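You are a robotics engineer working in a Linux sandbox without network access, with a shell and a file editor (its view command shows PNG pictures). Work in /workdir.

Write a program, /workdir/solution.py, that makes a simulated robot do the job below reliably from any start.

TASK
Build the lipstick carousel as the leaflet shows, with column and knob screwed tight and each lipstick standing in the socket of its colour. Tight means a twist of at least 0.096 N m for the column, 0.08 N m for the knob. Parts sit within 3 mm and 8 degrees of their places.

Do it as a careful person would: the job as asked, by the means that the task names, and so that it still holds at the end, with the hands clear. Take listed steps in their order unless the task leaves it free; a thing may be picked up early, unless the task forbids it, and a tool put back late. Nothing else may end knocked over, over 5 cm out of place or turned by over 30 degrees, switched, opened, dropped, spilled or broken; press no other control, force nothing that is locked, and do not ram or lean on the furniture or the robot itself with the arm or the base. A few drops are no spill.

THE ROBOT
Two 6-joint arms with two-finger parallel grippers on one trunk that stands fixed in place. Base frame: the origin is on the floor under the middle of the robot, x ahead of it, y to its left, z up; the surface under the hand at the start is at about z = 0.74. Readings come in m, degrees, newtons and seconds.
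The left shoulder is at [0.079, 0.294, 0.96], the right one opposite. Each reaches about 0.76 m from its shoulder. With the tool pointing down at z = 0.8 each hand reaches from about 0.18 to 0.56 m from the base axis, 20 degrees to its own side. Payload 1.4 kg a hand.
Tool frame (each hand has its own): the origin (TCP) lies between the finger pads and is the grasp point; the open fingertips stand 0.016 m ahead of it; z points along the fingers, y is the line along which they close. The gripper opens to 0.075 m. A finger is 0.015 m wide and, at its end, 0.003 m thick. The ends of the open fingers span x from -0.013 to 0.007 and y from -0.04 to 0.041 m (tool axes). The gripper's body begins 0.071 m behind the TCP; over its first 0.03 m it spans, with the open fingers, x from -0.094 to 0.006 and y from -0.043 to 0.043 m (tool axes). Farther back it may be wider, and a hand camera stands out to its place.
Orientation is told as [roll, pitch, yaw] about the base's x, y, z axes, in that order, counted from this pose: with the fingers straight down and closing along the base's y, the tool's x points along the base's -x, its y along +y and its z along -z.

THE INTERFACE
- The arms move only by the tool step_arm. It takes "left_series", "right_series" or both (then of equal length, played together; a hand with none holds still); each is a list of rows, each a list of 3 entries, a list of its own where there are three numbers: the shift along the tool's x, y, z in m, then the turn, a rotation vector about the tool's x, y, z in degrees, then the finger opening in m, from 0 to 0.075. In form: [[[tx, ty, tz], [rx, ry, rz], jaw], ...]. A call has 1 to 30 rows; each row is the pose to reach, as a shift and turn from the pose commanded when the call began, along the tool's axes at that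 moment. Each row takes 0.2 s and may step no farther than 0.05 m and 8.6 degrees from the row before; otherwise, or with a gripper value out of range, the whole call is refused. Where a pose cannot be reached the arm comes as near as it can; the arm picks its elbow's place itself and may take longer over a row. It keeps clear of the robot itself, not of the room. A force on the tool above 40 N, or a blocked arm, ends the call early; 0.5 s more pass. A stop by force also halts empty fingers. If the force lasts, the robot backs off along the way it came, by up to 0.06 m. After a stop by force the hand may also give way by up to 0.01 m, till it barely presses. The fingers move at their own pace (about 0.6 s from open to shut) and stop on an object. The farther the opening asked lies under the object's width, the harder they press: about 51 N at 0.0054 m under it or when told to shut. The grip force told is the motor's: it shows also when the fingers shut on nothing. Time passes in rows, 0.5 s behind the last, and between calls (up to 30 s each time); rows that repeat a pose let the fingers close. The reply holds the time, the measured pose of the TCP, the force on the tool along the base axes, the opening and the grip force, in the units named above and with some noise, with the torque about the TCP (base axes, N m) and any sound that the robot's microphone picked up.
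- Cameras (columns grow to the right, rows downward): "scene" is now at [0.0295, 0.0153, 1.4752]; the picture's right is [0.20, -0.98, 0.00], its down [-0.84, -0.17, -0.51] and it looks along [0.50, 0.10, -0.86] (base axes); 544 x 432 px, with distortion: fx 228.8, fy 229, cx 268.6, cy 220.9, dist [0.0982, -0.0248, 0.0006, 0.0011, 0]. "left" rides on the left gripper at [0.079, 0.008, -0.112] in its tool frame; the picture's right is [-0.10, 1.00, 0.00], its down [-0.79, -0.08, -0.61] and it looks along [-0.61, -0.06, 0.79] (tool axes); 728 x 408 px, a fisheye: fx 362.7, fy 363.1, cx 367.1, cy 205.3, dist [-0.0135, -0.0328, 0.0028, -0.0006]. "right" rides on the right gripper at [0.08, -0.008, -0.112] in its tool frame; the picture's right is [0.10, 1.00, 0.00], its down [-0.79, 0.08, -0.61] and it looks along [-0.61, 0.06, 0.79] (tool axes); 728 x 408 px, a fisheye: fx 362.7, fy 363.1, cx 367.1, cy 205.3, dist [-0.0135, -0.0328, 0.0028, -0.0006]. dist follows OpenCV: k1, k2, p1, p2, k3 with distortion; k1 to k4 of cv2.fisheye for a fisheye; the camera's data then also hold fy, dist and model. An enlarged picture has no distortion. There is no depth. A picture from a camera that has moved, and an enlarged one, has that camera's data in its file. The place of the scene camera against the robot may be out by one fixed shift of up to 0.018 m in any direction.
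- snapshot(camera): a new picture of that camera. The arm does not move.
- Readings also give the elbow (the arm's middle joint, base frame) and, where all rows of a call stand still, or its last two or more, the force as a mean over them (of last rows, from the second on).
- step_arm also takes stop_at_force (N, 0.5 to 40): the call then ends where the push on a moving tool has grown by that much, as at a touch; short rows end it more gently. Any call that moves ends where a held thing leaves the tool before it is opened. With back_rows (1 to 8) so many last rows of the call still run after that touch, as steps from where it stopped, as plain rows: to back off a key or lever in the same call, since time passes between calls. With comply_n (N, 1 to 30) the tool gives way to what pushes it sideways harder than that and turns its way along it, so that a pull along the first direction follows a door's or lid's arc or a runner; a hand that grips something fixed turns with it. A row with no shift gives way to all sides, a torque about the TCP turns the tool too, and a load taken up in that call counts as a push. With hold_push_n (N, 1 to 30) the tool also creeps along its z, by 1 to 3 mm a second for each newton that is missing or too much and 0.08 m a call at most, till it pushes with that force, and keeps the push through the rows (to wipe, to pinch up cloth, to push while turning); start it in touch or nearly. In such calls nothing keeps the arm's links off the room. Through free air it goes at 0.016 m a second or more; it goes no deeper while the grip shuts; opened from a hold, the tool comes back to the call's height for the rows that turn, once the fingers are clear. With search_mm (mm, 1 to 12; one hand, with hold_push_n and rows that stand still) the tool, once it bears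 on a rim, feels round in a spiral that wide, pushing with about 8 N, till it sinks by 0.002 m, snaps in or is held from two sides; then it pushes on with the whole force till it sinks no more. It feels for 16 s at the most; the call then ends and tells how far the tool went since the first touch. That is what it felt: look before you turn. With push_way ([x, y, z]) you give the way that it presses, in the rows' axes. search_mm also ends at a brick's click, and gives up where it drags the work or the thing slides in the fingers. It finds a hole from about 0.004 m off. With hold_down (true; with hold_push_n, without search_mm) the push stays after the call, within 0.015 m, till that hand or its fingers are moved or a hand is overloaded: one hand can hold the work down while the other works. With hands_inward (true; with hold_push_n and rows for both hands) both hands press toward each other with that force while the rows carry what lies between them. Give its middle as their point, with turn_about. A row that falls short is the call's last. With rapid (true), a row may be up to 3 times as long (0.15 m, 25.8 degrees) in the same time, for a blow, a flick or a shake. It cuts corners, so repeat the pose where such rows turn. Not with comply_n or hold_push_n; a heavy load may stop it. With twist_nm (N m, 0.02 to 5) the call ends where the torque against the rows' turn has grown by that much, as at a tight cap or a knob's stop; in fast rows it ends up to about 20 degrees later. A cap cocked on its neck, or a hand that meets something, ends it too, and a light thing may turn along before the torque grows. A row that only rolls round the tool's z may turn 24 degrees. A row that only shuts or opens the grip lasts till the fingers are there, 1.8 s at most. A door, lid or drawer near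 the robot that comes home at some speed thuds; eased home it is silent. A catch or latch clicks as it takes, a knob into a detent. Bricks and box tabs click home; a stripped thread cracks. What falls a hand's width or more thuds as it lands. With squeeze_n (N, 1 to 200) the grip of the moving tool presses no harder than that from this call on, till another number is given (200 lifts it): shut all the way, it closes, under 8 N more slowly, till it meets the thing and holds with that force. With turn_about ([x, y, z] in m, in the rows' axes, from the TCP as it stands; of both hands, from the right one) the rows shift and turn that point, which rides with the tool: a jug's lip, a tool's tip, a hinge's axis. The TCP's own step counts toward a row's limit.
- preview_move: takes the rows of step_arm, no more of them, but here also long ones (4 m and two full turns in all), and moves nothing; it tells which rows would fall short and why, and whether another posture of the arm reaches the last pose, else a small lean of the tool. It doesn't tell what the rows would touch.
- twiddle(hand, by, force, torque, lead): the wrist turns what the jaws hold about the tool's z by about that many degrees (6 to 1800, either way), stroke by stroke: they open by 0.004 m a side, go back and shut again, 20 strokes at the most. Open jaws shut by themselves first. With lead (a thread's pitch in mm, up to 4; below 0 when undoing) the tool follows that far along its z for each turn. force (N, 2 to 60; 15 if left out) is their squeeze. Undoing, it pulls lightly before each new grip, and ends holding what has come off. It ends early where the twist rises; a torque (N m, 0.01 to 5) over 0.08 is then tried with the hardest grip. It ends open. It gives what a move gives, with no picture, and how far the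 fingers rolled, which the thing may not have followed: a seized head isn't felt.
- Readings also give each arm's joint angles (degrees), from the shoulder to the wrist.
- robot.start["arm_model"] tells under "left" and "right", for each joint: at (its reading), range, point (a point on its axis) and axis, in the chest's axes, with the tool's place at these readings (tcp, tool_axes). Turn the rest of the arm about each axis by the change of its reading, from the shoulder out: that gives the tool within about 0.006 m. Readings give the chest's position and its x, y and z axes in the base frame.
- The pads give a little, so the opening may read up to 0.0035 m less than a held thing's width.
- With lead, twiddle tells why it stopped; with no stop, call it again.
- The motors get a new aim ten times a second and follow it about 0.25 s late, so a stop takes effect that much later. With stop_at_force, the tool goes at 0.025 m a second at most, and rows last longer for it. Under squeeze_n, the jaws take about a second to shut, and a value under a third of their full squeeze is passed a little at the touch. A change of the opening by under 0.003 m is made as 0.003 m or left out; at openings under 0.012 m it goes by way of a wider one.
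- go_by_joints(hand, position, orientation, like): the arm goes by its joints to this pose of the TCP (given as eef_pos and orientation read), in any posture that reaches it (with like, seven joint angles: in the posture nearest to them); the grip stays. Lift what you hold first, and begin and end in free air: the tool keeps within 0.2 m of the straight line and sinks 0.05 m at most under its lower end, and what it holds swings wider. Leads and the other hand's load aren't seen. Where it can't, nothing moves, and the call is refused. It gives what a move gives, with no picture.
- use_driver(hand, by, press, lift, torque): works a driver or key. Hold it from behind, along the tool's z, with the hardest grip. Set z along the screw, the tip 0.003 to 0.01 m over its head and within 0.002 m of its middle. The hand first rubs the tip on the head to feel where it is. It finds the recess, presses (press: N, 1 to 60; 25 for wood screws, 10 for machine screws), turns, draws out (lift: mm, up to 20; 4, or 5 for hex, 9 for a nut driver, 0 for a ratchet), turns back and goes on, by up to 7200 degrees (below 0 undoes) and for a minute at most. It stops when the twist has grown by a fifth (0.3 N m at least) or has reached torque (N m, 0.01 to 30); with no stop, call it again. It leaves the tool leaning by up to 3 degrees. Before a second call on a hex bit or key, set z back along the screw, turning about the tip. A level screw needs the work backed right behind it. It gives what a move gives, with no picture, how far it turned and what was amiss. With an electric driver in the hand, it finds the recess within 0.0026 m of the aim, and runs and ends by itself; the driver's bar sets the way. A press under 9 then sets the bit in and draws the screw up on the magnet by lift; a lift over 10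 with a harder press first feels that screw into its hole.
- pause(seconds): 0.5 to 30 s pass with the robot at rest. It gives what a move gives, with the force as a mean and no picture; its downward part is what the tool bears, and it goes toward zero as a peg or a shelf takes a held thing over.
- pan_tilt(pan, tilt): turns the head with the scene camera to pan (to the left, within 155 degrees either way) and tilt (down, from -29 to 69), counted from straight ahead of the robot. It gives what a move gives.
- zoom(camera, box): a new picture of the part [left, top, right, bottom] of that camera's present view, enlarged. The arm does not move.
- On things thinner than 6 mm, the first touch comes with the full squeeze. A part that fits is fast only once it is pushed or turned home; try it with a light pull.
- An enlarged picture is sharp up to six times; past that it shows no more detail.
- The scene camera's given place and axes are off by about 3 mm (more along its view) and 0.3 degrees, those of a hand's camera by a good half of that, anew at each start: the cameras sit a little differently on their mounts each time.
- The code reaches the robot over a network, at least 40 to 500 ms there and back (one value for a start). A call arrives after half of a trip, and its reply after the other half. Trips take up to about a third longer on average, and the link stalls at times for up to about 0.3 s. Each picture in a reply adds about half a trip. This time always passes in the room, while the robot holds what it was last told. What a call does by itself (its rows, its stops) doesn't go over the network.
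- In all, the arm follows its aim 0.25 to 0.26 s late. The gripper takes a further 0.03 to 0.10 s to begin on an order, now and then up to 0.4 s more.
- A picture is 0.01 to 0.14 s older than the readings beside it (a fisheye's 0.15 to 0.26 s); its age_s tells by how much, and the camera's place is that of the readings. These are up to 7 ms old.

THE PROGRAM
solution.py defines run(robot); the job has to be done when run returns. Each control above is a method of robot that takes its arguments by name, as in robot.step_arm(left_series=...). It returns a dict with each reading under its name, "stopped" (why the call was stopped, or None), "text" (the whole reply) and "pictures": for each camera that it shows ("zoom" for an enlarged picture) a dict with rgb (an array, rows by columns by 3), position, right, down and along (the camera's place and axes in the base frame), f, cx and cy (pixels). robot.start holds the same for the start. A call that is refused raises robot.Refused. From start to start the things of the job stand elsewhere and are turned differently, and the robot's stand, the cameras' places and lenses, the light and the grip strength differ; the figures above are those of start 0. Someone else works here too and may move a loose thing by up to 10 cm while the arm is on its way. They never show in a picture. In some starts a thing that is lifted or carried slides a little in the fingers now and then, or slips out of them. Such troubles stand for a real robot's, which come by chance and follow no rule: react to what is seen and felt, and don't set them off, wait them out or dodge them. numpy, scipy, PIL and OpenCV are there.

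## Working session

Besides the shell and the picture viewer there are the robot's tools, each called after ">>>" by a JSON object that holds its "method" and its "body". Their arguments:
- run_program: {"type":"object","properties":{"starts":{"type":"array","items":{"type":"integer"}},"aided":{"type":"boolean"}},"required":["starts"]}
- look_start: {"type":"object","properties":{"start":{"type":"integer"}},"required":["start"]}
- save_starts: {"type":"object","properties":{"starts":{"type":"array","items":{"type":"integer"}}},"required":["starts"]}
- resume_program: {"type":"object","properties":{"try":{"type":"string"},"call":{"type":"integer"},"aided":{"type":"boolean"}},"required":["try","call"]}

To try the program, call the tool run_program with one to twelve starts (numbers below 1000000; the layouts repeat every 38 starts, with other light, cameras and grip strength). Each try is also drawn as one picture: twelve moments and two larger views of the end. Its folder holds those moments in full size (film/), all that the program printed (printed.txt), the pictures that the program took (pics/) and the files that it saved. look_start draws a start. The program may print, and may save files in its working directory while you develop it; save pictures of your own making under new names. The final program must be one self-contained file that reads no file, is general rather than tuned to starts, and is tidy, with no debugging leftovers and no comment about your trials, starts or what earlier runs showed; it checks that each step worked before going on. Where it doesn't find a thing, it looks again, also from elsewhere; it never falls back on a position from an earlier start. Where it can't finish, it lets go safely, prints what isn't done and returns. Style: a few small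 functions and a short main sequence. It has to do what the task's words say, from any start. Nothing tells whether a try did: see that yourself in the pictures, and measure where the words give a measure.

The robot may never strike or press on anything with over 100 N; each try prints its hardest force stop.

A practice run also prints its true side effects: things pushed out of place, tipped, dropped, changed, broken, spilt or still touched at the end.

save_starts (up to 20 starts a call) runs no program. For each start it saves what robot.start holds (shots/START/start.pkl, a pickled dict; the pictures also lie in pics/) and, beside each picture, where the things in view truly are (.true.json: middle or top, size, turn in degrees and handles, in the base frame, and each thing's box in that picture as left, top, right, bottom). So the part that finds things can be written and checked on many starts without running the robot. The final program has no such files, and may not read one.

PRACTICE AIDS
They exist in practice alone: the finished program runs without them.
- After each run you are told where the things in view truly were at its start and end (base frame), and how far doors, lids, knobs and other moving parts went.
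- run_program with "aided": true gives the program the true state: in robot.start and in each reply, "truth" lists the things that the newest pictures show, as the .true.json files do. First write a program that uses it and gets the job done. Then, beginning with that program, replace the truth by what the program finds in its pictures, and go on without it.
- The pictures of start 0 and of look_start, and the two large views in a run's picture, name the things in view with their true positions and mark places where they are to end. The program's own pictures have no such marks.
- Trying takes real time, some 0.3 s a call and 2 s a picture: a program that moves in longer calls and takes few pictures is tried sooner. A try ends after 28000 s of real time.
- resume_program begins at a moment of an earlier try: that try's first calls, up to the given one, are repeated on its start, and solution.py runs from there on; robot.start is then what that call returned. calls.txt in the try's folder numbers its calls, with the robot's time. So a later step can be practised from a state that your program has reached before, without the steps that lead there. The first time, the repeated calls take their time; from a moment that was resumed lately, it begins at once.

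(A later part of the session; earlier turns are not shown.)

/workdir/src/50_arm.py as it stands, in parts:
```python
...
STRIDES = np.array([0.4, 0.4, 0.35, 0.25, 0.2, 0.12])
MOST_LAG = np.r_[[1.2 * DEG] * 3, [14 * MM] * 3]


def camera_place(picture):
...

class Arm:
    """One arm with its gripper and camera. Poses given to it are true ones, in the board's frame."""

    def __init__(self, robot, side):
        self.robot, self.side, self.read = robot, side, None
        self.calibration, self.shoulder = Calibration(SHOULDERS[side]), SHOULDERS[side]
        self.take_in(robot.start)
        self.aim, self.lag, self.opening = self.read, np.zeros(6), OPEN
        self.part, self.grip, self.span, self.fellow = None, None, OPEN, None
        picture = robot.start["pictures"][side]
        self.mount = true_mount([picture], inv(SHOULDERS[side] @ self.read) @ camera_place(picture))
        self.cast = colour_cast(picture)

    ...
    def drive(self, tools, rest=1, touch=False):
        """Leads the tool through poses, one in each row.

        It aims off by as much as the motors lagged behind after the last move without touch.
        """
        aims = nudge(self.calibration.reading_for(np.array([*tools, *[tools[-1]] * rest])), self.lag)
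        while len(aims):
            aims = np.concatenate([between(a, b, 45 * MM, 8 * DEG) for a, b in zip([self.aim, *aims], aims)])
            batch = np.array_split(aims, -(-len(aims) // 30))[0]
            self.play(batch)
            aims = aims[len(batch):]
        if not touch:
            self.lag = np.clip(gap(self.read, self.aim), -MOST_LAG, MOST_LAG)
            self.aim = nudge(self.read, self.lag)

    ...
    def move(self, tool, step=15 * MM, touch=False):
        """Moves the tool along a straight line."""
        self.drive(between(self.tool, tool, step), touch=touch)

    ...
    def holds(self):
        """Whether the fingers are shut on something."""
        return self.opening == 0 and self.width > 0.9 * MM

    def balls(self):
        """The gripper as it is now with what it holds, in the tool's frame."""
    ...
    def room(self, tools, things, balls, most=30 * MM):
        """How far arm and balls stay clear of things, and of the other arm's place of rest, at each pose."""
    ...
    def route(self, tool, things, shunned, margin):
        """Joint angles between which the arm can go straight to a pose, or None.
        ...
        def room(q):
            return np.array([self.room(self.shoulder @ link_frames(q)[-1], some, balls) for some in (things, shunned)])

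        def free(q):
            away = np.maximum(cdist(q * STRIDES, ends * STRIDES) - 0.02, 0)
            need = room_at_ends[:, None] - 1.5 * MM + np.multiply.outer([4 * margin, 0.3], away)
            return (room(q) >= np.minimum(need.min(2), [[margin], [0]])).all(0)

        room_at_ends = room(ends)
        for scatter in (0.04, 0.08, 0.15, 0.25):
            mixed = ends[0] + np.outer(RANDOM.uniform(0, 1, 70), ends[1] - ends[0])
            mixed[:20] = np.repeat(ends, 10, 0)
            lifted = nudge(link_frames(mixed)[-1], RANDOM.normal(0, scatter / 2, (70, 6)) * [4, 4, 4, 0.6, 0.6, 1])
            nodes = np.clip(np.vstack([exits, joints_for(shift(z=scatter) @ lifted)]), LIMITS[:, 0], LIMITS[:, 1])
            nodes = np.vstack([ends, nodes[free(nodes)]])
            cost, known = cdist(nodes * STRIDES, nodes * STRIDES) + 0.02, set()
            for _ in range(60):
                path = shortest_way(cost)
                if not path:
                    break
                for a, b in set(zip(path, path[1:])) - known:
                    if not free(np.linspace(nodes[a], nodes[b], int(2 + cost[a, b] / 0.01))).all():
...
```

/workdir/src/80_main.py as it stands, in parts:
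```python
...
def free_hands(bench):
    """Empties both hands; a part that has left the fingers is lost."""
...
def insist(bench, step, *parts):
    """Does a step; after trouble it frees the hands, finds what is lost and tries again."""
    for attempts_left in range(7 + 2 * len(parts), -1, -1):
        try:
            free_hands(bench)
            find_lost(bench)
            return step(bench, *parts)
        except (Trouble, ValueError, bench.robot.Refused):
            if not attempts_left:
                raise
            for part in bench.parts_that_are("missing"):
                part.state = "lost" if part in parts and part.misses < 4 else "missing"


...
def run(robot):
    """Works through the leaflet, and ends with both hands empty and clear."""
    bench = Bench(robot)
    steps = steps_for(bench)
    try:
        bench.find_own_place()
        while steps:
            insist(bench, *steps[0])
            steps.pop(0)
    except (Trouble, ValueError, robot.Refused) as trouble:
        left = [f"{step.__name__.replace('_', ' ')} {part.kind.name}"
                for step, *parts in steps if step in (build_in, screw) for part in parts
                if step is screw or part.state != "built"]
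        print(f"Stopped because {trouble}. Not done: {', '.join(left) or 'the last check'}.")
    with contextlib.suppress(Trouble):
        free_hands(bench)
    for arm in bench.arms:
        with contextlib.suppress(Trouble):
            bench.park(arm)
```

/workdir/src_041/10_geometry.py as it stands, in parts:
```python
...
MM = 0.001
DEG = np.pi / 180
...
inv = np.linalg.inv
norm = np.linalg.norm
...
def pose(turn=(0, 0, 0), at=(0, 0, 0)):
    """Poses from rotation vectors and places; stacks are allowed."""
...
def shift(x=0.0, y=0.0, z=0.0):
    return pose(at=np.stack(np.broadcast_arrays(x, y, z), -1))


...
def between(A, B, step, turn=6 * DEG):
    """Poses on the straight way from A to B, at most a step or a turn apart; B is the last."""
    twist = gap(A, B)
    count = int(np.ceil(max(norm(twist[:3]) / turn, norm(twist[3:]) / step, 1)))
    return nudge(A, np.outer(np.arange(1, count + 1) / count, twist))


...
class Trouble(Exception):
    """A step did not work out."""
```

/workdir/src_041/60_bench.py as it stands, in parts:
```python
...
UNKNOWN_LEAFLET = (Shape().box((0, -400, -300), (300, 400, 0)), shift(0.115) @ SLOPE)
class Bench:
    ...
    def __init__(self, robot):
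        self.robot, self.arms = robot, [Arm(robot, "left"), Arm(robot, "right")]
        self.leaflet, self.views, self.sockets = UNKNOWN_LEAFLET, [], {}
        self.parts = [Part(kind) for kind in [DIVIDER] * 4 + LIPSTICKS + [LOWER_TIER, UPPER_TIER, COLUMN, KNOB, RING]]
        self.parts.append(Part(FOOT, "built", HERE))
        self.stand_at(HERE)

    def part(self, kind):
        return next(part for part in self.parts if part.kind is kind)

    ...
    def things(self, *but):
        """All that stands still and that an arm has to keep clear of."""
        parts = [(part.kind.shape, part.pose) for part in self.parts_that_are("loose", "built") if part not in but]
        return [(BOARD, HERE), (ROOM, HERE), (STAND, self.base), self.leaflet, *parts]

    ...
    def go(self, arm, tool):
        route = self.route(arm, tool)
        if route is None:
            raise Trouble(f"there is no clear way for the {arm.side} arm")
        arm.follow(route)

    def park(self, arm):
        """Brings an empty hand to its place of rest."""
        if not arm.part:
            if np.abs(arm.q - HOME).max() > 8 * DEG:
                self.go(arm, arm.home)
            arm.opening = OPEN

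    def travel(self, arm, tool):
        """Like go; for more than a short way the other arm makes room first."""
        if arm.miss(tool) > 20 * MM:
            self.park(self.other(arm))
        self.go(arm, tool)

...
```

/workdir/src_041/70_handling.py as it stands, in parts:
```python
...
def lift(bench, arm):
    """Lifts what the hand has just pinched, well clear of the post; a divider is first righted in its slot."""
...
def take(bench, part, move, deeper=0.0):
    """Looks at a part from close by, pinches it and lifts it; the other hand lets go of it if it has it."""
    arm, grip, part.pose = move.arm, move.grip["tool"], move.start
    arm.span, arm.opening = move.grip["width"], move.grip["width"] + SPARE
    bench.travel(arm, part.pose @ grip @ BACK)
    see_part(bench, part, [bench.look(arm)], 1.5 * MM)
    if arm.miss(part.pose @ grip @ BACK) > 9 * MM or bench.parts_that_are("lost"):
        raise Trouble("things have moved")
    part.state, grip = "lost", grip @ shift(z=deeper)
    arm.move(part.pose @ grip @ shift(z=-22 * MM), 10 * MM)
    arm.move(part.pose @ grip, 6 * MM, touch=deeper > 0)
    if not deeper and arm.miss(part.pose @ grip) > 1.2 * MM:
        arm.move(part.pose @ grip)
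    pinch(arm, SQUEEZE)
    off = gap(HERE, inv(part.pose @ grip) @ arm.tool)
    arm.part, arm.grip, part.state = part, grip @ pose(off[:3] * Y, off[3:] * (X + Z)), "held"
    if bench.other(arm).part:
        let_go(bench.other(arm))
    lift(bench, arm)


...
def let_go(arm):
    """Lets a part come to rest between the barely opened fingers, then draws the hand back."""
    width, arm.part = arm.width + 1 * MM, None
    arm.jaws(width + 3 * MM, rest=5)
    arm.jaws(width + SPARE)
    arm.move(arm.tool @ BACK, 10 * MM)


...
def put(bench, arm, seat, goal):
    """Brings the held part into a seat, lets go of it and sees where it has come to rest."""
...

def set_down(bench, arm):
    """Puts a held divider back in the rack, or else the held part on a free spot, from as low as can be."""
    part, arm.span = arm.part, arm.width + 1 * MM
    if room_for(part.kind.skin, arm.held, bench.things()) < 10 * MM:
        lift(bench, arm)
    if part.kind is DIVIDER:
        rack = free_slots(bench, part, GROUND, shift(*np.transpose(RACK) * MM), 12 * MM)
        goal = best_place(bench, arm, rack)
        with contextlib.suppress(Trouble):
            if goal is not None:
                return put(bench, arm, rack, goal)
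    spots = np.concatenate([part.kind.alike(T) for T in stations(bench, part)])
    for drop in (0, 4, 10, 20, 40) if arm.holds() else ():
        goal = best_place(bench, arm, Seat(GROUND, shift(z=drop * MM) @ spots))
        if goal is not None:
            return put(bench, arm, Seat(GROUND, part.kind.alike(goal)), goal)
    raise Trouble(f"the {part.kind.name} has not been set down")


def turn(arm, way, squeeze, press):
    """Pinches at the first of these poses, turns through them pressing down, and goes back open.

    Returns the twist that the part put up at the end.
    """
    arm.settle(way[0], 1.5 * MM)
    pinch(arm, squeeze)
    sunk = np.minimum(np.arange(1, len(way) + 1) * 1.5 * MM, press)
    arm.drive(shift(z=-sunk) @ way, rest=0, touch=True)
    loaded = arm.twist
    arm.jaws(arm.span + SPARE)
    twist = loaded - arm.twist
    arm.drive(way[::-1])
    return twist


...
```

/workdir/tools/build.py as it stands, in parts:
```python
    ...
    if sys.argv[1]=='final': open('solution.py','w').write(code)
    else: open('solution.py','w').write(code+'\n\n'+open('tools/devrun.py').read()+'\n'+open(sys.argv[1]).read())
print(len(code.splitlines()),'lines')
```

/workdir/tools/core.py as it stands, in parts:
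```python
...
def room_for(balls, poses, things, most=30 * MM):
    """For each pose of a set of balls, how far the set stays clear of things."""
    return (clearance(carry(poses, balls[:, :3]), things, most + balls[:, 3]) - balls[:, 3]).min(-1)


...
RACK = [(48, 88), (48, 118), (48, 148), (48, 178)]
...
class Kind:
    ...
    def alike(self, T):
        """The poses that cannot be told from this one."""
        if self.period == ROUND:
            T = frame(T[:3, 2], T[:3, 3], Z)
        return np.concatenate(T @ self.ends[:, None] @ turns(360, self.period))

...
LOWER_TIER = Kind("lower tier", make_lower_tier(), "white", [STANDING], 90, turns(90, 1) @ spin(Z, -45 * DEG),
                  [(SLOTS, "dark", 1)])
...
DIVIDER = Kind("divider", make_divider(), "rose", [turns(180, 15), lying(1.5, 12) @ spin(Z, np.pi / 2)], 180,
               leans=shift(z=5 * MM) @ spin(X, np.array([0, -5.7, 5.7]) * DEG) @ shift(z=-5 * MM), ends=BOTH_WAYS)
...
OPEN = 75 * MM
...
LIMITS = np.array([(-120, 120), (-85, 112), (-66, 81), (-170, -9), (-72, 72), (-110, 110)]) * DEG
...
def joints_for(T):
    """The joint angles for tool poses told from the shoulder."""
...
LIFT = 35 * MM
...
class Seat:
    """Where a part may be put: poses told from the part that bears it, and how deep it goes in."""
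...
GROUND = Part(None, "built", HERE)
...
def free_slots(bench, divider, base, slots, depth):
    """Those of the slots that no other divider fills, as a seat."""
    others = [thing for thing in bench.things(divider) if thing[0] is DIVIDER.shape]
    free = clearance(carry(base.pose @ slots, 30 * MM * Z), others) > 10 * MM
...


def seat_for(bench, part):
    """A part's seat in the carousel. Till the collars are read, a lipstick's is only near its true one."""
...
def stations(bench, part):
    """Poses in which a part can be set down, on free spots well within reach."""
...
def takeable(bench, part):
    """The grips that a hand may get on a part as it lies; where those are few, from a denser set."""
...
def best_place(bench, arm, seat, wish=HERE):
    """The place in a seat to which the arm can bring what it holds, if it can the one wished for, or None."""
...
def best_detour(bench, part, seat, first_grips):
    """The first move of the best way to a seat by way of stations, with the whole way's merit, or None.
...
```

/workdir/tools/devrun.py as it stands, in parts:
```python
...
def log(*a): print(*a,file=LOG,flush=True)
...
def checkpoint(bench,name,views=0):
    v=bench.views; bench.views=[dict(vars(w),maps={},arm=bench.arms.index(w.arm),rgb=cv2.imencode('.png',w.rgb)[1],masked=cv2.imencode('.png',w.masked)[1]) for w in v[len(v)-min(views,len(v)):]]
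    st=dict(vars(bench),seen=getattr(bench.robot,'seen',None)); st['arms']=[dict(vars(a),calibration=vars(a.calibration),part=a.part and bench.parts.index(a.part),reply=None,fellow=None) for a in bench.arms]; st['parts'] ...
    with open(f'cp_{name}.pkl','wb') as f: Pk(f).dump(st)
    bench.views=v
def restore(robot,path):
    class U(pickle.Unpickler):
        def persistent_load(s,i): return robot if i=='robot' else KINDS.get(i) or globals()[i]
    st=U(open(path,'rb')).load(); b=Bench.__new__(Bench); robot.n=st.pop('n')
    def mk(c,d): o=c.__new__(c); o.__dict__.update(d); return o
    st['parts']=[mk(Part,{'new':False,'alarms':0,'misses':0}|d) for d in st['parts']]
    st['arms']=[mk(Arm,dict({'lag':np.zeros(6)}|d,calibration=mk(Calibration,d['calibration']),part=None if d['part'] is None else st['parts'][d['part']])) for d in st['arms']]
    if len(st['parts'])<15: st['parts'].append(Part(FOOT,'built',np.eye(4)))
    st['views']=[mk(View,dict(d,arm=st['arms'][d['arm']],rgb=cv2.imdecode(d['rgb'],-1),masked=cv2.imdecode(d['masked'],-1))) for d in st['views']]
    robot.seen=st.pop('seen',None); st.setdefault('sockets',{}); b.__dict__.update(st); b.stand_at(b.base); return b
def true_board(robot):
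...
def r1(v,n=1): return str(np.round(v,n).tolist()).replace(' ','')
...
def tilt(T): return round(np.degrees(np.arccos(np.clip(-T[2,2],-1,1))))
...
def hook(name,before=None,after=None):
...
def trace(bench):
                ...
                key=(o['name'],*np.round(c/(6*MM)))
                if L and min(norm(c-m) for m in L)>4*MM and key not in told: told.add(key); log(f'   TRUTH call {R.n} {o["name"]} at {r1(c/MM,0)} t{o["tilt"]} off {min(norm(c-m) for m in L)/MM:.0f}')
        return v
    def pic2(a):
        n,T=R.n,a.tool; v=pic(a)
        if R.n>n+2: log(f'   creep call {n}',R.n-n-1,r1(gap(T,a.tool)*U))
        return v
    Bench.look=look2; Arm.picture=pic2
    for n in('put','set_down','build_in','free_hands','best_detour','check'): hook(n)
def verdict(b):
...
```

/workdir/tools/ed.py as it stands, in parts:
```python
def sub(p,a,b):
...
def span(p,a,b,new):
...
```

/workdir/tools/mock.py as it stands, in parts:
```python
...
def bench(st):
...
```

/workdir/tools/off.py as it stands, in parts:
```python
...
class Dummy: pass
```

```bash
cd /workdir; cp -r src src_052; cat src/10_geometry.py src/25_parts.py
```

```text
"""Builds the lipstick carousel: ring, lower tier, dividers, column, upper tier, knob, lipsticks.

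All places are 4x4 poses in the board's frame: the origin is where the post's axis meets the
board's top, x points away from the robot, z up. Lengths are in metres, angles in radians.
"""
import collections
import contextlib
import functools

import cv2
import numpy as np
from scipy import ndimage
from scipy.optimize import linear_sum_assignment
from scipy.sparse.csgraph import dijkstra
from scipy.spatial.distance import cdist
from scipy.spatial.transform import Rotation

MM = 0.001
DEG = np.pi / 180
X, Y, Z = np.eye(3)
HERE = np.eye(4)
RANDOM = np.random.default_rng(0)
inv = np.linalg.inv
norm = np.linalg.norm


# ---------------------------------------------------------------- poses

def unit(v):
    return v / (norm(v, axis=-1, keepdims=True) + 1e-12)


def pose(turn=(0, 0, 0), at=(0, 0, 0)):
    """Poses from rotation vectors and places; stacks are allowed."""
    turn, at = np.broadcast_arrays(np.asarray(turn, float), np.asarray(at, float))
    T = np.tile(np.eye(4), turn.shape[:-1] + (1, 1))
    T[..., :3, :3] = Rotation.from_rotvec(turn.reshape(-1, 3).copy()).as_matrix().reshape(turn.shape + (3,))
    T[..., :3, 3] = at
    return T


def shift(x=0.0, y=0.0, z=0.0):
    return pose(at=np.stack(np.broadcast_arrays(x, y, z), -1))


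def spin(axis, angle):
    return pose(np.multiply.outer(angle, axis))


def frame(z, at, x=X):
    """The pose at a place with this z axis and its x axis as near to the given one as may be."""
    z = unit(np.asarray(z, float))
    y = np.cross(z, x)
    y = unit(y if norm(y) > 1e-3 else np.cross(z, Y + Z / 2))
    T = pose(at=at)
    T[:3, :3] = np.column_stack([np.cross(y, z), y, z])
    return T


def carry(T, points):
    """Points moved by a pose, or by each pose of a stack."""
    points = np.asarray(points, float)
    at = T[..., :3, 3] if points.ndim == 1 else T[..., None, :3, 3]
    return points @ np.swapaxes(T[..., :3, :3], -1, -2) + at


def nudge(T, twist):
    """A pose turned about its own origin by twist[:3] and shifted by twist[3:], in outer axes."""
    twist = np.asarray(twist, float)
    out = pose(twist[..., :3]) @ T
    out[..., :3, 3] = T[..., :3, 3] + twist[..., 3:]
    return out


def gap(A, B):
    """The twist that nudges A onto B."""
    turn = B[..., :3, :3] @ np.swapaxes(A[..., :3, :3], -1, -2)
    turn = Rotation.from_matrix(turn.reshape(-1, 3, 3)).as_rotvec().reshape(turn.shape[:-1])
    return np.concatenate([turn, B[..., :3, 3] - A[..., :3, 3]], -1)


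def between(A, B, step, turn=6 * DEG):
    """Poses on the straight way from A to B, at most a step or a turn apart; B is the last."""
    twist = gap(A, B)
    count = int(np.ceil(max(norm(twist[:3]) / turn, norm(twist[3:]) / step, 1)))
    return nudge(A, np.outer(np.arange(1, count + 1) / count, twist))


def spread(turn, move, axes=np.eye(3)):
    """The covariance of a twist, from standard deviations about and along the given axes."""
    both = np.kron(np.eye(2), axes)
    return both @ np.diag(np.r_[np.ones(3) * turn, np.ones(3) * move] ** 2) @ both.T


def repivot(offset):
    """Maps a twist about one point to the same motion told about a point this much farther on."""
    A = np.eye(6)
    A[3:, :3] = np.cross(offset, np.eye(3))
    return A


def grid(*axes):
    """All combinations of the given values, one in each row."""
    return np.stack(np.meshgrid(*axes, indexing="ij"), -1).reshape(-1, len(axes))


def circle(count):
    turn = np.arange(count) * 2 * np.pi / count
    return np.column_stack([np.cos(turn), np.sin(turn), 0 * turn])


def shortest_way(cost):
    """The nodes of the cheapest way from node 0 to node 1, or None."""
    length, before = dijkstra(cost, indices=1, return_predecessors=True)
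    if np.isinf(length[0]):
        return None
    way = [0]
    while way[-1] != 1:
        way.append(before[way[-1]])
    return way


class Trouble(Exception):
    """A step did not work out."""
# ---------------------------------------------------------------- the kit, in millimetres

TABLE = -12 * MM
HOLDERS = [(66, -108), (66, -160), (66, -212), (8, -108), (8, -160)]
PEGS = [(-62, -108), (-62, -190)]
RACK = [(48, 88), (48, 118), (48, 148), (48, 178)]


def make_board():
    """The board with its holders, pegs and rack, and the rim of the foot where that belongs."""
    s = Shape().box((-99.3, -389.3, -12), (99.3, 389.3, 0))
    for sign in (-1, 1):
        for level, way in ((-1, Z), (-9, -Z)):
            s.flank((sign * 98.6, -385, level), (sign * 98.6, 385, level), 1, "board", [sign * X, way])
            s.flank((-95, sign * 388.5, level), (95, sign * 388.5, level), 1, "board", [sign * Y, way])
    s.rim(59.8, 14, "bright", outline=1).rim(60.1, 13.7, "bright", outline=-1)
    for at in HOLDERS:
        s.tube(14.8, 0, 7.5, 10.8, at).rim(14.8, 7.8, "bright", at).rim(-10.75, 7.9, "bright", at)
    for at in PEGS:
        s.tube(4.5, 0, 8, at=at).rim(4.5, 8.3, "bright", at)
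    for x, y in RACK:
        for sign in (-1, 1):
            s.box((x - 20, y + sign * 2, 0), (x + 20, y + sign * 5, 12))
    return s


def beyond_board(x, y):
    return np.maximum(np.abs(x) - 0.1, np.abs(y) - 0.39)


BOARD = make_board()
ROOM = (Shape().box((-235, -600, -200), (600, 600, -12)).box((-900, -800, -200), (800, -585, 900))
        .box((-900, 565, -200), (800, 800, 900)).box((570, -800, -200), (800, 800, 900)))
STAND = (Shape().box((-80, -422, 795), (167, 422, 860)).tube(35, 850, 1600, at=(-35, 0))
         .tube(45, 850, 975, at=(60, 300)).tube(45, 850, 975, at=(60, -300)))


def make_foot():
    s = Shape().tube(59.8, 0, 13.7).tube(5, 12, 66)
    return s.rim(59.8, 14, "bright", outline=1).rim(60.1, 13.7, "bright", outline=-1)


def make_ring():
    s = Shape().tube(23.9, 0, 7.7, 5.8).rim(-5.6, 7.7, "bright").rim(23.9, 0.2, "any", outline=-1)
    return s.rim(23.9, 7.7, "any", outline=1).rim(23.9, 7.7, "bright", outline=-1)


def make_lower_tier():
    s = Shape().tube(77.5, 0, 5, 5.6).tube(77, 0, 19.6, 74.8).tube(13.8, 0, 29.3, 5.6)
    s.rim(77.2, 19.9, "bright").rim(-74.3, 19.9, "bright").rim(78.1, 2, "bright", outline=-1)
    s.rim(13.9, 29.4, "bright").rim(-5.4, 29.5, "bright")
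    for way in circle(4):
        for side in np.outer((-1, 1), np.cross(Z, way)):
            s.box(17.5 * way + 2 * side, 74 * way + 4.8 * side + 14.6 * Z)
            for off, out in ((1.85, -side), (5, side)):
                s.line(22 * way + off * side + 14.9 * Z, 68 * way + off * side + 14.9 * Z, out, "bright")
    return s


SOCKETS = 42 * circle(5)[:, :2]


def make_upper_tier():
    s = Shape().tube(57.8, 0, 4.5, 5.6).tube(12.3, 0, 23.5, 5.6)
    s.rim(58, 4.7, "bright", outline=1).rim(58, 3.5, "bright", outline=-1)
    s.rim(12.4, 23.6, "any").rim(-5.4, 23.6, "bright")
    for at in SOCKETS:
        s.tube(13.4, 0, 21.3, 10.8, at)
        for side, level in ((1, 21.6), (-1, 19.5)):
            s.rim(13.7, level, "vivid", at, side).rim(-10.2, level, "vivid", at, side)
    return s


def make_divider():
    s = Shape().box((-25, -1.5, 0), (25, 1.5, 60))
    for y in (-1.5, 1.5):
        for sign in (-1, 1):
            s.line((-22, y, 30 + sign * 30), (22, y, 30 + sign * 30), sign * Z + Y * y, "any")
            s.line((sign * 25, y, 3), (sign * 25, y, 57), sign * X + Y * y, "any")
    for x, z in grid([-25, 25], [0, 60]):
        s.line((x, -1, z), (x, 1, z), unit(np.array([x, 0, z - 30])), "rose")
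    return s


def make_column():
    s = Shape().bar(12.4, 0, 50, "gold").rim(-5.3, 0, "any")
    return s.tube(5, 0, 86).flank((0, 0, 53), (0, 0, 84), 4.9, "gold").rim(4.8, 85.5, "gold", outline=1)


def make_knob():
    s = Shape().tube(13.3, 11.5, 24.2).tube(6, 0, 27).tube(9.6, 0, 16).dome(13.7, 23.2, 27.4, "gold")
    s.flank((0, 0, 13), (0, 0, 23), 13.6, "gold").flank((0, 0, 1), (0, 0, 7), 9.8, "gold")
    s.rim(13.7, 11.7, "gold", outline=-1).rim(13.8, 24.8, "any", outline=-1)
    return s.rim(10, 0, "any").rim(-5.45, 0, "any")


def make_lipstick(colour):
    s = Shape().tube(9.7, 0, 72).rim(9.8, 0.5, colour, outline=-1).rim(9.3, 71, colour, outline=1)
    s.flank((0, 0, 2), (0, 0, 18), 9.7, colour).flank((0, 0, 29), (0, 0, 70), 9.55, colour)
    return s.band(10, 19.8, 26.5, colour)


def make_leaflet():
    """The sheet, from the middle of its lower edge, with the wedge that it lies on."""
    s = Shape().box((-8, -211, -200), (297, 211, 0)).line((0, -205, 0), (0, 205, 0), -X, "white")
    for sign in (-1, 1):
        s.line((5, sign * 210, 0), (290, sign * 210, 0), sign * Y, "white")
    return s


LEAFLET = make_leaflet()
SLOPE = shift(z=-6 * MM) @ spin(Y, -60 * DEG)
```

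```bash
cd /workdir; cat src/65_search.py; ls src; cat src/0*.py
```

```text
# ---------------------------------------------------------------- keeping track of the parts

TABLE_SPACE = np.array([(-0.23, -0.54, TABLE), (0.33, 0.54, 0.076)])
SURVEY = np.array([(-0.12, 0), (-0.12, 0.18), (-0.12, 0.36), (0.12, 0.36), (0.12, 0.18)])


def survey(bench, scatter):
    """Looks over the whole table, and finds the leaflet."""
    bench.views = []
    for arm, side in zip(bench.arms[::-1], (-1, 1)):
        for x, y in SURVEY + RANDOM.uniform(-scatter, scatter, SURVEY.shape):
            with contextlib.suppress(Trouble):
                bench.look_at([x if abs(y) > 0.1 else side * x, side * y, 0], [arm], 0.29 + scatter / 2)
    leaflet = find_leaflet(bench.views) if bench.leaflet is UNKNOWN_LEAFLET else None
    if leaflet is not None:
        bench.leaflet = LEAFLET, leaflet


def space_round(place, reach):
    return np.clip(place + np.outer([-1, 1], [reach, reach, 1]), TABLE_SPACE[0], TABLE_SPACE[1] + 0.11 * Z)


def best_fit(bench, part, hull):
    """Where the recent views show a part best. It is sought first where it was, in its seat and in the rack."""
    kind, hiders = part.kind, bench.things()
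    slots = [shift(x * MM, y * MM) for x, y in RACK if kind is DIVIDER]
    slots = [T for T in slots if clearance(carry(T, [[0, 0, 0.04]]), hiders) > 5 * MM]
    usual = [(T, True, [(kind.shape, U) for U in slots if U is not T], 0) for T in slots]
    if part.pose is not None:
        seat = seat_for(bench, part).nearest(part.pose)
        usual[:0] = [(T, flat, [], 0.7) for T, flat in ((part.pose, part.flat), (seat, False))
                     if norm((T - part.pose)[:2, 3]) < 50 * MM]
    for T, flat, neighbours, least in usual:
        fit = fit_part(kind, [(lean, flat) for lean in T @ kind.leans], bench.views, hiders + neighbours)
        if fit and fit.sure and fit.share > least:
            return fit
    return find_part(kind, hull, bench.views, hiders)


def closer_fit(bench, part, T):
    """The best fit near a pose after one more look at it, from close by."""
    middle = (T @ part.kind.middle)[:3, 3]
    bench.look_at(middle, None, 0.22, best_views(bench.views, part.kind, T))
    return best_fit(bench, part, Hull(bench.views, *space_round(middle, 0.04 + part.kind.size), bench.things()))


def search(bench, space, bold=False):
    """Finds lost parts in a space from the recent views, with closer looks at those in doubt.

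    A bold search in the end makes do with a likely place.
    """
    hull = Hull(bench.views, *space, bench.things())
    for looks in (0, 3):
        for part in bench.parts_that_are("lost"):
            fit = best_fit(bench, part, hull)
            for _ in range(looks):
                if fit and not fit.sure and (fit.share > 0.2 or fit.colour > 0.5):
                    with contextlib.suppress(Trouble):
                        fit = closer_fit(bench, part, fit.pose)
            if fit and (fit.sure or fit.likely and bold and looks):
                for other in bench.parts_that_are("loose"):
                    if room_for(part.kind.skin, fit.pose, [(other.kind.shape, other.pose)]) < -3 * MM:
                        other.state = "lost"
                part.state, part.pose, part.flat, part.new = "loose", fit.pose, fit.flat, True
                hull.clear([(part.kind.shape, part.pose)])


def search_round(bench, part):
    """Looks for a part round where it was last, and sees to the parts that it may have moved there."""
    bench.views, place = [], part.middle * [1, 1, 0]
    for _ in range(3):
        bench.look_at(place, None, 0.3, bench.views)
    search(bench, space_round(place, 0.13 + part.kind.size))
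    for other in bench.parts_that_are("loose") if part.state == "loose" else ():
        if other is not part and norm(other.middle - part.middle) < 0.04 + part.kind.size + other.kind.size:
            with contextlib.suppress(Trouble):
                see_part(bench, other, best_views(bench.views, other.kind, other.pose), 1.5 * MM)


def find_lost(bench):
    """Looks for the lost parts: first round where they were last, then all over the table."""
    sought = []
    for part in bench.parts * 2:
        if part.state == "lost" and part.pose is not None and part not in sought:
            sought.append(part)
            with contextlib.suppress(Trouble):
                search_round(bench, part)
    for bold in (False, True):
        if bench.parts_that_are("lost"):
            survey(bench, bold * 50 * MM)
            search(bench, TABLE_SPACE, bold)
    for part in bench.parts_that_are("lost"):
        part.state, part.misses = "missing", part.misses + 1


def see_part(bench, part, views, doubt, least=0.42):
    """Corrects a loose part's pose by views. Returns the share of its edges that they bear out.

    One view alone is not trusted to find a part that has moved, unless that lies flat.
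    """
    if not views:
        return 0
    kind, hiders, slop = part.kind, bench.hiders(part), slop_for(views)
    near, far = (kind.doubt(part.pose, move, part.flat) for move in (doubt, 7 * MM))
    fit = max((Fit(kind.shape, T, near, views, hiders, 4 * MM, slop=slop) for T in part.pose @ kind.leans),
              key=lambda fit: fit.merit)
    if fit.share < (0.6 if part.flat else 0.45) and (part.flat or len(views) > 1):
        fit = track(kind, fit.pose, near, far, views, hiders)
    if fit.share < least:
        part.state = "lost"
        raise Trouble(f"the {kind.name} is not where it should be")
    part.state, part.pose = "loose", fit.pose
    return fit.share


def see_grip(bench, arm, views):
    """Corrects the grip by views of the held part, which may have turned and slid in the fingers."""
    tool, held = arm.tool, arm.held
    to_part = repivot((held - tool)[:3, 3])
    near, far = (to_part @ spread([stiff, turn, stiff], [move, move / 8, move], tool[:3, :3]) @ to_part.T
                 for stiff, turn, move in ((0.7 * DEG, 1.5 * DEG, 0.8 * MM), (0.3 * DEG, 8 * DEG, 4 * MM)))
    enough, gain = (0.95, 0.04) if len(views) > 1 else (0.5, 0.15)
    fit = track(arm.part.kind, held, near + spread(0, 0.4 * MM), far, views, bench.things(), enough, gain)
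    arm.grip = inv(fit.pose) @ tool


def top_plate(bench):
    plates = [part for part in bench.parts_that_are("built") if part.kind in (FOOT, LOWER_TIER, UPPER_TIER)]
    return max(plates, key=lambda part: part.middle[2])


def carousel_hangs(bench, views, height):
    """Whether views show the carousel lifted by this height, as on a part that has caught its thread."""
    plate = top_plate(bench)
    stands, hangs = (Fit(plate.kind.shape, shift(z=up) @ plate.pose, spread(1 * DEG, 3 * MM), views, slop=0.35 * MM)
                     for up in (0, height - 2 * MM))
    return hangs.share > max(1.6 * stands.share, 0.2)


def follow_carousel(bench, views):
    """Corrects the built parts by views: the foot may slide, and the tiers may turn."""
    plate = top_plate(bench)
    kind, hiders = plate.kind, bench.hiders(plate)
    near, far = (spread([0.15 * DEG, 0.15 * DEG, 2 * DEG], [move, move, height])
                 for move, height in ((1.5 * MM, 0.8 * MM), (8 * MM, 0.1 * MM)))
    fit = track(kind, plate.pose, near, far, views, hiders, 0.65, 0.1)
    for turned in fit.pose @ kind.twins[3::6] if fit.share < 0.75 else ():
        other = Fit(kind.shape, turned, near, views, hiders, 4 * MM, slop=slop_for(views))
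        if other.merit > fit.merit + 10 + 0.05 * fit.total:
            fit = other
    if fit.share < 0.25 and fit.total > 150 * len(views):
        raise Trouble("the carousel is not where it should be")
    if fit.share < 0.35 or fit.count < 45:
        return False
    change = frame(Z, [*fit.pose[:2, 3], plate.pose[2, 3]], fit.pose[:3, 0]) @ inv(plate.pose)
    level, slide = plate.pose[2, 3], pose(at=(change @ plate.pose - plate.pose)[:3, 3])
    for part in bench.parts_that_are("built"):
        part.pose = (change if part.pose[2, 3] >= level else slide) @ part.pose
    return True


def read_collars(bench):
    """Finds out from the colours of the collars which socket each lipstick belongs in."""
    tier, views, match = bench.part(UPPER_TIER), [], np.zeros((5, 5))
    for _ in range(5):
        view = bench.look_at(tier.middle, None, 0.2, views)
        views.append(view)
        if follow_carousel(bench, [view]):
            for socket, collar in enumerate(carry(tier.pose, COLLARS.reshape(-1, 3)).reshape(COLLARS.shape)):
                shown = view.shows(collar) & in_sight(view.place[:3, 3], collar + 1 * MM * Z, bench.things(tier))
                pixels = view.project(collar)[shown]
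                match[socket] += [view.pick(view.likeness(kind.colour), pixels).sum() / len(collar)
                                  for kind in LIPSTICKS]
        sockets = linear_sum_assignment(-np.log(match.T + 0.01))[1]
        plain = (match.argmax(1)[sockets] == range(5)) & (match[sockets, range(5)] > 0.3)
        if len(views) > 1 and plain.sum() >= 4:
            bench.sockets = dict(zip(LIPSTICKS, SOCKETS[sockets] * MM))
            return
    raise Trouble("the colours of the collars are not plain")
10_geometry.py
20_shapes.py
25_parts.py
30_vision.py
35_finding.py
40_gripper.py
45_kinematics.py
50_arm.py
55_grips.py
60_bench.py
65_search.py
68_planning.py
70_handling.py
80_main.pycat: 'src/0*.py': No such file or directory
```

```bash
cd /workdir; export PYTHONPATH=$PYTHONPATH:/workdir/tools OMP_NUM_THREADS=1; python - <<'E'
from ed import *
sub('src/10_geometry.py','''def between(A, B, step, turn=6 * DEG):''','''def between(A, B, step, turn=6 * DEG, fewest=1):''')
sub('src/10_geometry.py','''norm(twist[3:]) / step, 1)))''','''norm(twist[3:]) / step, fewest, 1)))''')
sub('src/50_arm.py','''MOST_LAG = np.r_[[1.2 * DEG] * 3, [14 * MM] * 3]
''','''MOST_LAG = np.r_[[1.2 * DEG] * 3, [14 * MM] * 3]
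STRETCHED = -45 * DEG
''')
sub('src/50_arm.py','''class Arm:
''','''def rows_between(a, b):
    """The aims that lead from one to the next. A stretched arm sags unless its elbow turns slowly."""
    elbows = np.minimum(joints_for(np.array([a, b]))[:, 2], STRETCHED)
    return between(a, b, (15 if elbows.min() < STRETCHED else 45) * MM, 8 * DEG, np.ptp(elbows) / (1.3 * DEG))


class Arm:
''')
sub('src/50_arm.py','''np.concatenate([between(a, b, 45 * MM, 8 * DEG) for a, b in zip([self.aim, *aims], aims)])''','''np.concatenate([rows_between(a, b) for a, b in zip([self.aim, *aims], aims)])''')
sub('src/50_arm.py','''        self.part, self.grip, self.span, self.fellow = None, None, OPEN, None
''','''        self.part, self.grip, self.span, self.source, self.fellow = None, None, OPEN, None, None
''')
sub('src/50_arm.py','''        room_at_ends = room(ends)
''','''        room_at_ends, least = room(ends), LIMITS[:, 0].copy()
        least[2] = min(STRETCHED + 10 * DEG, *ends[:, 2])
''')
sub('src/50_arm.py','''@ lifted)]), LIMITS[:, 0], LIMITS[:, 1])''','''@ lifted)]), least, LIMITS[:, 1])''')
sub('src/70_handling.py','''    arm.part, arm.grip, part.state = part, grip @ pose(off[:3] * Y, off[3:] * (X + Z)), "held"
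''','''    arm.grip = grip @ pose(off[:3] * Y, off[3:] * (X + Z))
    arm.part, arm.source, part.state = part, arm.tool, "held"
''')
span('src/70_handling.py','def set_down(bench, arm):','def turn(arm','''def put_back(bench, arm):
    """Lets go of the held part over the place where it was taken, as low as it will go."""
    tools = shift(z=np.arange(0.1, -0.25, -1 * MM)) @ arm.source
    tool = tools[np.argmax(room_for(arm.balls(), tools, bench.things()) < 0)]
    bench.travel(arm, shift(z=LIFT) @ tool)
    arm.move(tool, 6 * MM)
    arm.part.state, arm.part.pose = "lost", arm.held
    let_go(arm)


def set_down(bench, arm):
    """Puts a held divider back in the rack, or else the held part on a free spot, from as low as can be."""
    part, arm.span = arm.part, arm.width + 1 * MM
    if room_for(part.kind.skin, arm.held, bench.things()) < 10 * MM:
        lift(bench, arm)
    if part.kind is DIVIDER:
        rack = free_slots(bench, part, GROUND, shift(*np.transpose(RACK) * MM), 12 * MM)
        goal = best_place(bench, arm, rack)
        with contextlib.suppress(Trouble):
            if goal is not None:
                return put(bench, arm, rack, goal)
    if not arm.holds():
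        raise Trouble(f"the {part.kind.name} has not been set down")
    spots = np.reshape([part.kind.alike(T) for T in stations(bench, part)], (-1, 4, 4))
    for drop in (0, 4, 10, 20, 40):
        goal = best_place(bench, arm, Seat(GROUND, shift(z=drop * MM) @ spots))
        if goal is not None:
            return put(bench, arm, Seat(GROUND, part.kind.alike(goal)), goal)
    return put_back(bench, arm)


''')
sub('src/60_bench.py','''        self.leaflet, self.views, self.sockets = UNKNOWN_LEAFLET, [], {}
''','''        self.mishaps = Trouble, ValueError, robot.Refused
        self.leaflet, self.views, self.sockets = UNKNOWN_LEAFLET, [], {}
''')
sub('src/80_main.py','except (Trouble, ValueError, bench.robot.Refused):','except bench.mishaps:')
sub('src/80_main.py','except (Trouble, ValueError, robot.Refused) as trouble:','except bench.mishaps as trouble:')
sub('src/80_main.py','''    with contextlib.suppress(Trouble):
        free_hands(bench)
    for arm in bench.arms:
        with contextlib.suppress(Trouble):
            bench.park(arm)
''','''    for order in (1, -1, 1):
        with contextlib.suppress(*bench.mishaps):
            free_hands(bench)
            for arm in bench.arms[::order]:
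                bench.park(arm)
''')
sub('tools/devrun.py',"st=dict(vars(bench),seen=","st=dict(vars(bench),mishaps=None,seen=")
sub('tools/devrun.py',"b.__dict__.update(st); b.stand_at","b.__dict__.update(st); b.mishaps=(Trouble,ValueError,getattr(robot,'Refused',Trouble)); b.stand_at")
sub('tools/devrun.py',"for n in('put','set_down',","hook('put_back',lambda b,a:log('   put back'))\n    for n in('put','set_down',")
E
cat tools/ed.py; grep -n "def set_down" -A3 src/70_handling.py | head; grep -n "^def turn" -B4 src/70_handling.py; python tools/build.py tools/xall.py; cat > tools/t_back.py <<'E'
from off import *
for d,cp,cq in (('45','v80','v92'),('121','v84','v96')):
    b0=restore(Dummy(),f'/workdir/runs/044_start{d}/cp_{cp}.pkl'); b=restore(Dummy(),f'/workdir/runs/044_start{d}/cp_end.pkl'); c=restore(Dummy(),f'/workdir/runs/044_start{d}/cp_{cq}.pkl')
    p=b.part(LOWER_TIER); a=b.arms[0]; source=b0.part(LOWER_TIER).pose@c.arms[0].grip
    print('stations',stations(b,p).shape)
    spots=np.reshape([p.kind.alike(T) for T in stations(b,p)],(-1,4,4)); print(best_place(b,a,Seat(GROUND,shift(z=.004)@spots)))
    for g in (c.arms[0].grip,a.grip):
        a.grip=g; tools=shift(z=np.arange(0.1,-0.25,-1*MM))@source; tool=tools[np.argmax(room_for(a.balls(),tools,b.things())<0)]
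        print(r1((tool@inv(g))[:3,3]/MM),180-tilt(tool@inv(g)),b.route(a,shift(z=LIFT)@tool) is not None)
    p=b0.part(LOWER_TIER); print(best_detour(b0,p,seat_for(b0,p),takeable(b0,p)))
E
python tools/t_back.py 2>&1 | cut -c1-200
```

```text
def sub(p,a,b):
    p='/workdir/'+p; s=open(p).read(); assert s.count(a)==1,(p,a,s.count(a)); open(p,'w').write(s.replace(a,b))
def span(p,a,b,new):
    p='/workdir/'+p; s=open(p).read(); i=s.index(a); j=s.index(b,i) if b else len(s); open(p,'w').write(s[:i]+new+s[j:])
167:def set_down(bench, arm):
168-    """Puts a held divider back in the rack, or else the held part on a free spot, from as low as can be."""
169-    part, arm.span = arm.part, arm.width + 1 * MM
170-    if room_for(part.kind.skin, arm.held, bench.things()) < 10 * MM:
184-            return put(bench, arm, Seat(GROUND, part.kind.alike(goal)), goal)
185-    return put_back(bench, arm)
186-
187-
188:def turn(arm, way, squeeze, press):
2414 lines
stations (0, 4, 4)
None
[-1.0,343.8,-0.7] 0 True
[-0.4,344.7,-0.4] 0 True
None
stations (0, 4, 4)
None
[-1.0,343.6,-0.6] 0 True
[12.4,346.8,27.6] 21 True
None
```

>>> {"method": "run_program", "body": {"starts": [45,121], "aided": true}}

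```text
start 45: the program ran to its end; ended at 1537 s after 651 calls; force stops 0; side effects: none; picture: runs/053_start45/film.png
truly, at the start (base frame, m): bearing ring middle [0.51, -0.06, 0.756], turned 95.0 degrees; lower tier middle [0.681, 0.075, 0.767], turned -24.0 degrees; divider middle [0.598, -0.078, 0.782], turned -45.0 degrees; divider middle [0.577, -0.099, 0.782], turned -45.0 degrees; divider middle [0.556, -0.12, 0.782], turned -45.0 degrees; divider middle [0.535, -0.141, 0.782], turned -45.0 degrees; upper tier middle [0.296, -0.475, 0.762], turned -22.0 degrees; lipstick middle [0.294, -0.295, 0.788], turned -118.0 degrees; lipstick middle [0.444, 0.029, 0.75], turned 45.0 degrees; lipstick middle [0.224, -0.377, 0.788], turned 154.0 degrees; lipstick middle [0.337, -0.211, 0.788], turned 149.0 degrees; lipstick middle [0.199, -0.194, 0.75], turned -133.0 degrees; column middle [0.271, -0.193, 0.764], turned -9.0 degrees; knob middle [0.466, -0.278, 0.766], turned 135.0 degrees; carousel foot middle [0.438, -0.17, 0.785], turned -135.0 degrees; carousel board middle [0.438, -0.17, 0.752], turned -135.0 degrees
truly, at the end (base frame, m): lower tier middle [0.438, -0.169, 0.791], turned -24.0 degrees; divider middle [0.417, -0.211, 0.811], turned -114.0 degrees; divider middle [0.397, -0.151, 0.811], turned -25.0 degrees; divider middle [0.457, -0.128, 0.811], turned 66.0 degrees; divider middle [0.48, -0.189, 0.811], turned -24.0 degrees; upper tier middle [0.439, -0.169, 0.87], turned 0.0 degrees; lipstick middle [0.439, -0.211, 0.899], turned 162.0 degrees; lipstick middle [0.48, -0.182, 0.899], turned -123.0 degrees; lipstick middle [0.464, -0.135, 0.899], turned 87.0 degrees; lipstick middle [0.415, -0.136, 0.899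], turned 34.0 degrees; lipstick middle [0.399, -0.182, 0.899], turned 154.0 degrees; column middle [0.439, -0.169, 0.851], turned 156.0 degrees; knob middle [0.439, -0.169, 0.897], turned 22.0 degrees; carousel board middle [0.439, -0.17, 0.752], turned -135.0 degrees
done OK foot [0.0,1.0]

start 121: the program ran to its end; ended at 1631 s after 640 calls; force stops 0; side effects: none; picture: runs/053_start121/film.png
truly, at the start (base frame, m): bearing ring middle [0.51, -0.06, 0.756], turned 95.0 degrees; lower tier middle [0.681, 0.074, 0.767], turned -24.0 degrees; divider middle [0.598, -0.078, 0.782], turned -45.0 degrees; divider middle [0.577, -0.099, 0.782], turned -45.0 degrees; divider middle [0.556, -0.12, 0.782], turned -45.0 degrees; divider middle [0.535, -0.141, 0.782], turned -45.0 degrees; upper tier middle [0.296, -0.476, 0.762], turned -22.0 degrees; lipstick middle [0.293, -0.295, 0.788], turned -118.0 degrees; lipstick middle [0.444, 0.029, 0.75], turned 45.0 degrees; lipstick middle [0.224, -0.377, 0.788], turned 153.0 degrees; lipstick middle [0.337, -0.211, 0.788], turned 149.0 degrees; lipstick middle [0.199, -0.194, 0.75], turned -133.0 degrees; column middle [0.271, -0.194, 0.764], turned -9.0 degrees; knob middle [0.466, -0.278, 0.766], turned 135.0 degrees; carousel foot middle [0.438, -0.17, 0.785], turned -135.0 degrees; carousel board middle [0.438, -0.17, 0.752], turned -135.0 degrees
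truly, at the end (base frame, m): lower tier middle [0.438, -0.169, 0.791], turned -114.0 degrees; divider middle [0.46, -0.127, 0.811], turned -114.0 degrees; divider middle [0.397, -0.15, 0.811], turned -24.0 degrees; divider middle [0.479, -0.19, 0.811], turned -24.0 degrees; divider middle [0.418, -0.209, 0.811], turned 66.0 degrees; upper tier middle [0.439, -0.169, 0.87], turned 1.0 degrees; lipstick middle [0.439, -0.211, 0.899], turned 161.0 degrees; lipstick middle [0.48, -0.181, 0.899], turned -111.0 degrees; lipstick middle [0.463, -0.135, 0.899], turned 125.0 degrees; lipstick middle [0.414, -0.136, 0.899], turned -124.0 degrees; lipstick middle [0.398, -0.182, 0.899], turned 152.0 degrees; column middle [0.438, -0.169, 0.851], turned -159.0 degrees; knob middle [0.438, -0.169, 0.897], turned 14.0 degrees; carousel foot middle [0.438, -0.169, 0.785], turned -137.0 degrees; carousel board middle [0.438, -0.17, 0.752], turned -135.0 degrees
done OK foot [-1.0,1.0]
```

```bash
cd /workdir; python tools/sum.py 053 | cut -c1-220 | head -60; cat tools/sum.py
```

```text
== 053_start121 ## DONE 639 1624.2 | 15 takes 0 short done OK foot [-1.0,1.0]
 # 1 build_in lower tier call 76
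   TRUTH call 90 lower tier at [2,2,103] t1 off 4
 # 5 screw column call 281
   TRUTH call 336 divider at [-21,45,59] t6 off 8
   TRUTH call 336 divider at [41,21,59] t6 off 9
   TRUTH call 336 divider at [18,-41,59] t6 off 5
== 053_start45 ## DONE 650 1530.5 | 15 takes 0 short done OK foot [0.0,1.0]
 # 1 build_in lower tier call 77
   TRUTH call 90 lower tier at [4,8,102] t0 off 6
 # 4 build_in column call 245
   TRUTH call 272 divider at [15,-45,59] t6 off 4
 # 5 screw column call 275
   TRUTH call 329 divider at [-43,-16,59] t0 off 4
 # 6 build_in upper tier call 329
   TRUTH call 341 upper tier at [-2,-1,169] t1 off 4
# compact anomalies of runs: sum.py prefix...
import sys,glob,re,ast
for pre in sys.argv[1:]:
  for d in sorted(glob.glob(f'/workdir/runs/{pre}*')):
    try: L=open(d+'/log.txt').read().splitlines()
    except OSError: continue
    print('==',d.split('/')[-1],L[-1][:40] if L else '', '|', sum(l.startswith(' take') for l in L),'takes',sum('SHORT' in l for l in L),'short', open(d+'/printed.txt').read().strip()[-50:])
    step=''; shown=None; seen={}
    for l in L:
        if l.startswith('##'): step=' '.join(l.split()[1:-2]); continue
        odd=l.startswith(' !!') or 'TRUTH' in l or 'INJECT' in l or 'SHORT' in l or 'no way' in l or 'enter False' in l or 'pinch' in l or (l.startswith('   dabs') and l.split()[1].count(',')>2) or 'Error' in l or 'aside' in l or 'hand over' in l or ('stopped' in l and 'torque' not in l) or (l.startswith(' found') and len(l)<400)
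        m=re.search(r'(grip|part) .*? ([\d.]+)(/\d+)? \w+ \((\[.*\]), ([\d.]+), (\d+)\)',l)
        if m:
            e=ast.literal_eval(m[4]); odd|=max(map(abs,e))>2.9 or abs(float(m[5])-int(m[6]))%180>4.5 and abs(abs(float(m[5])-int(m[6]))-180)>4.5 or (float(m[2])<.45 and int((m[3] or '/99')[1:])>20)
        if 'carousel False' in l and not re.search(r'/\d\d? ',l): odd=True
        if 'twists' in l and not l.endswith('squeeze 40'): odd=True
        key=(step,re.sub(r'[-\d.,]+','',l)[:25]); seen[key]=seen.get(key,0)+odd
        if odd and seen[key]<=4:
            if shown!=step: print(' #',step); shown=step
            print(re.sub(r'\.0\b','',l.replace(', ',','))[:170])
```

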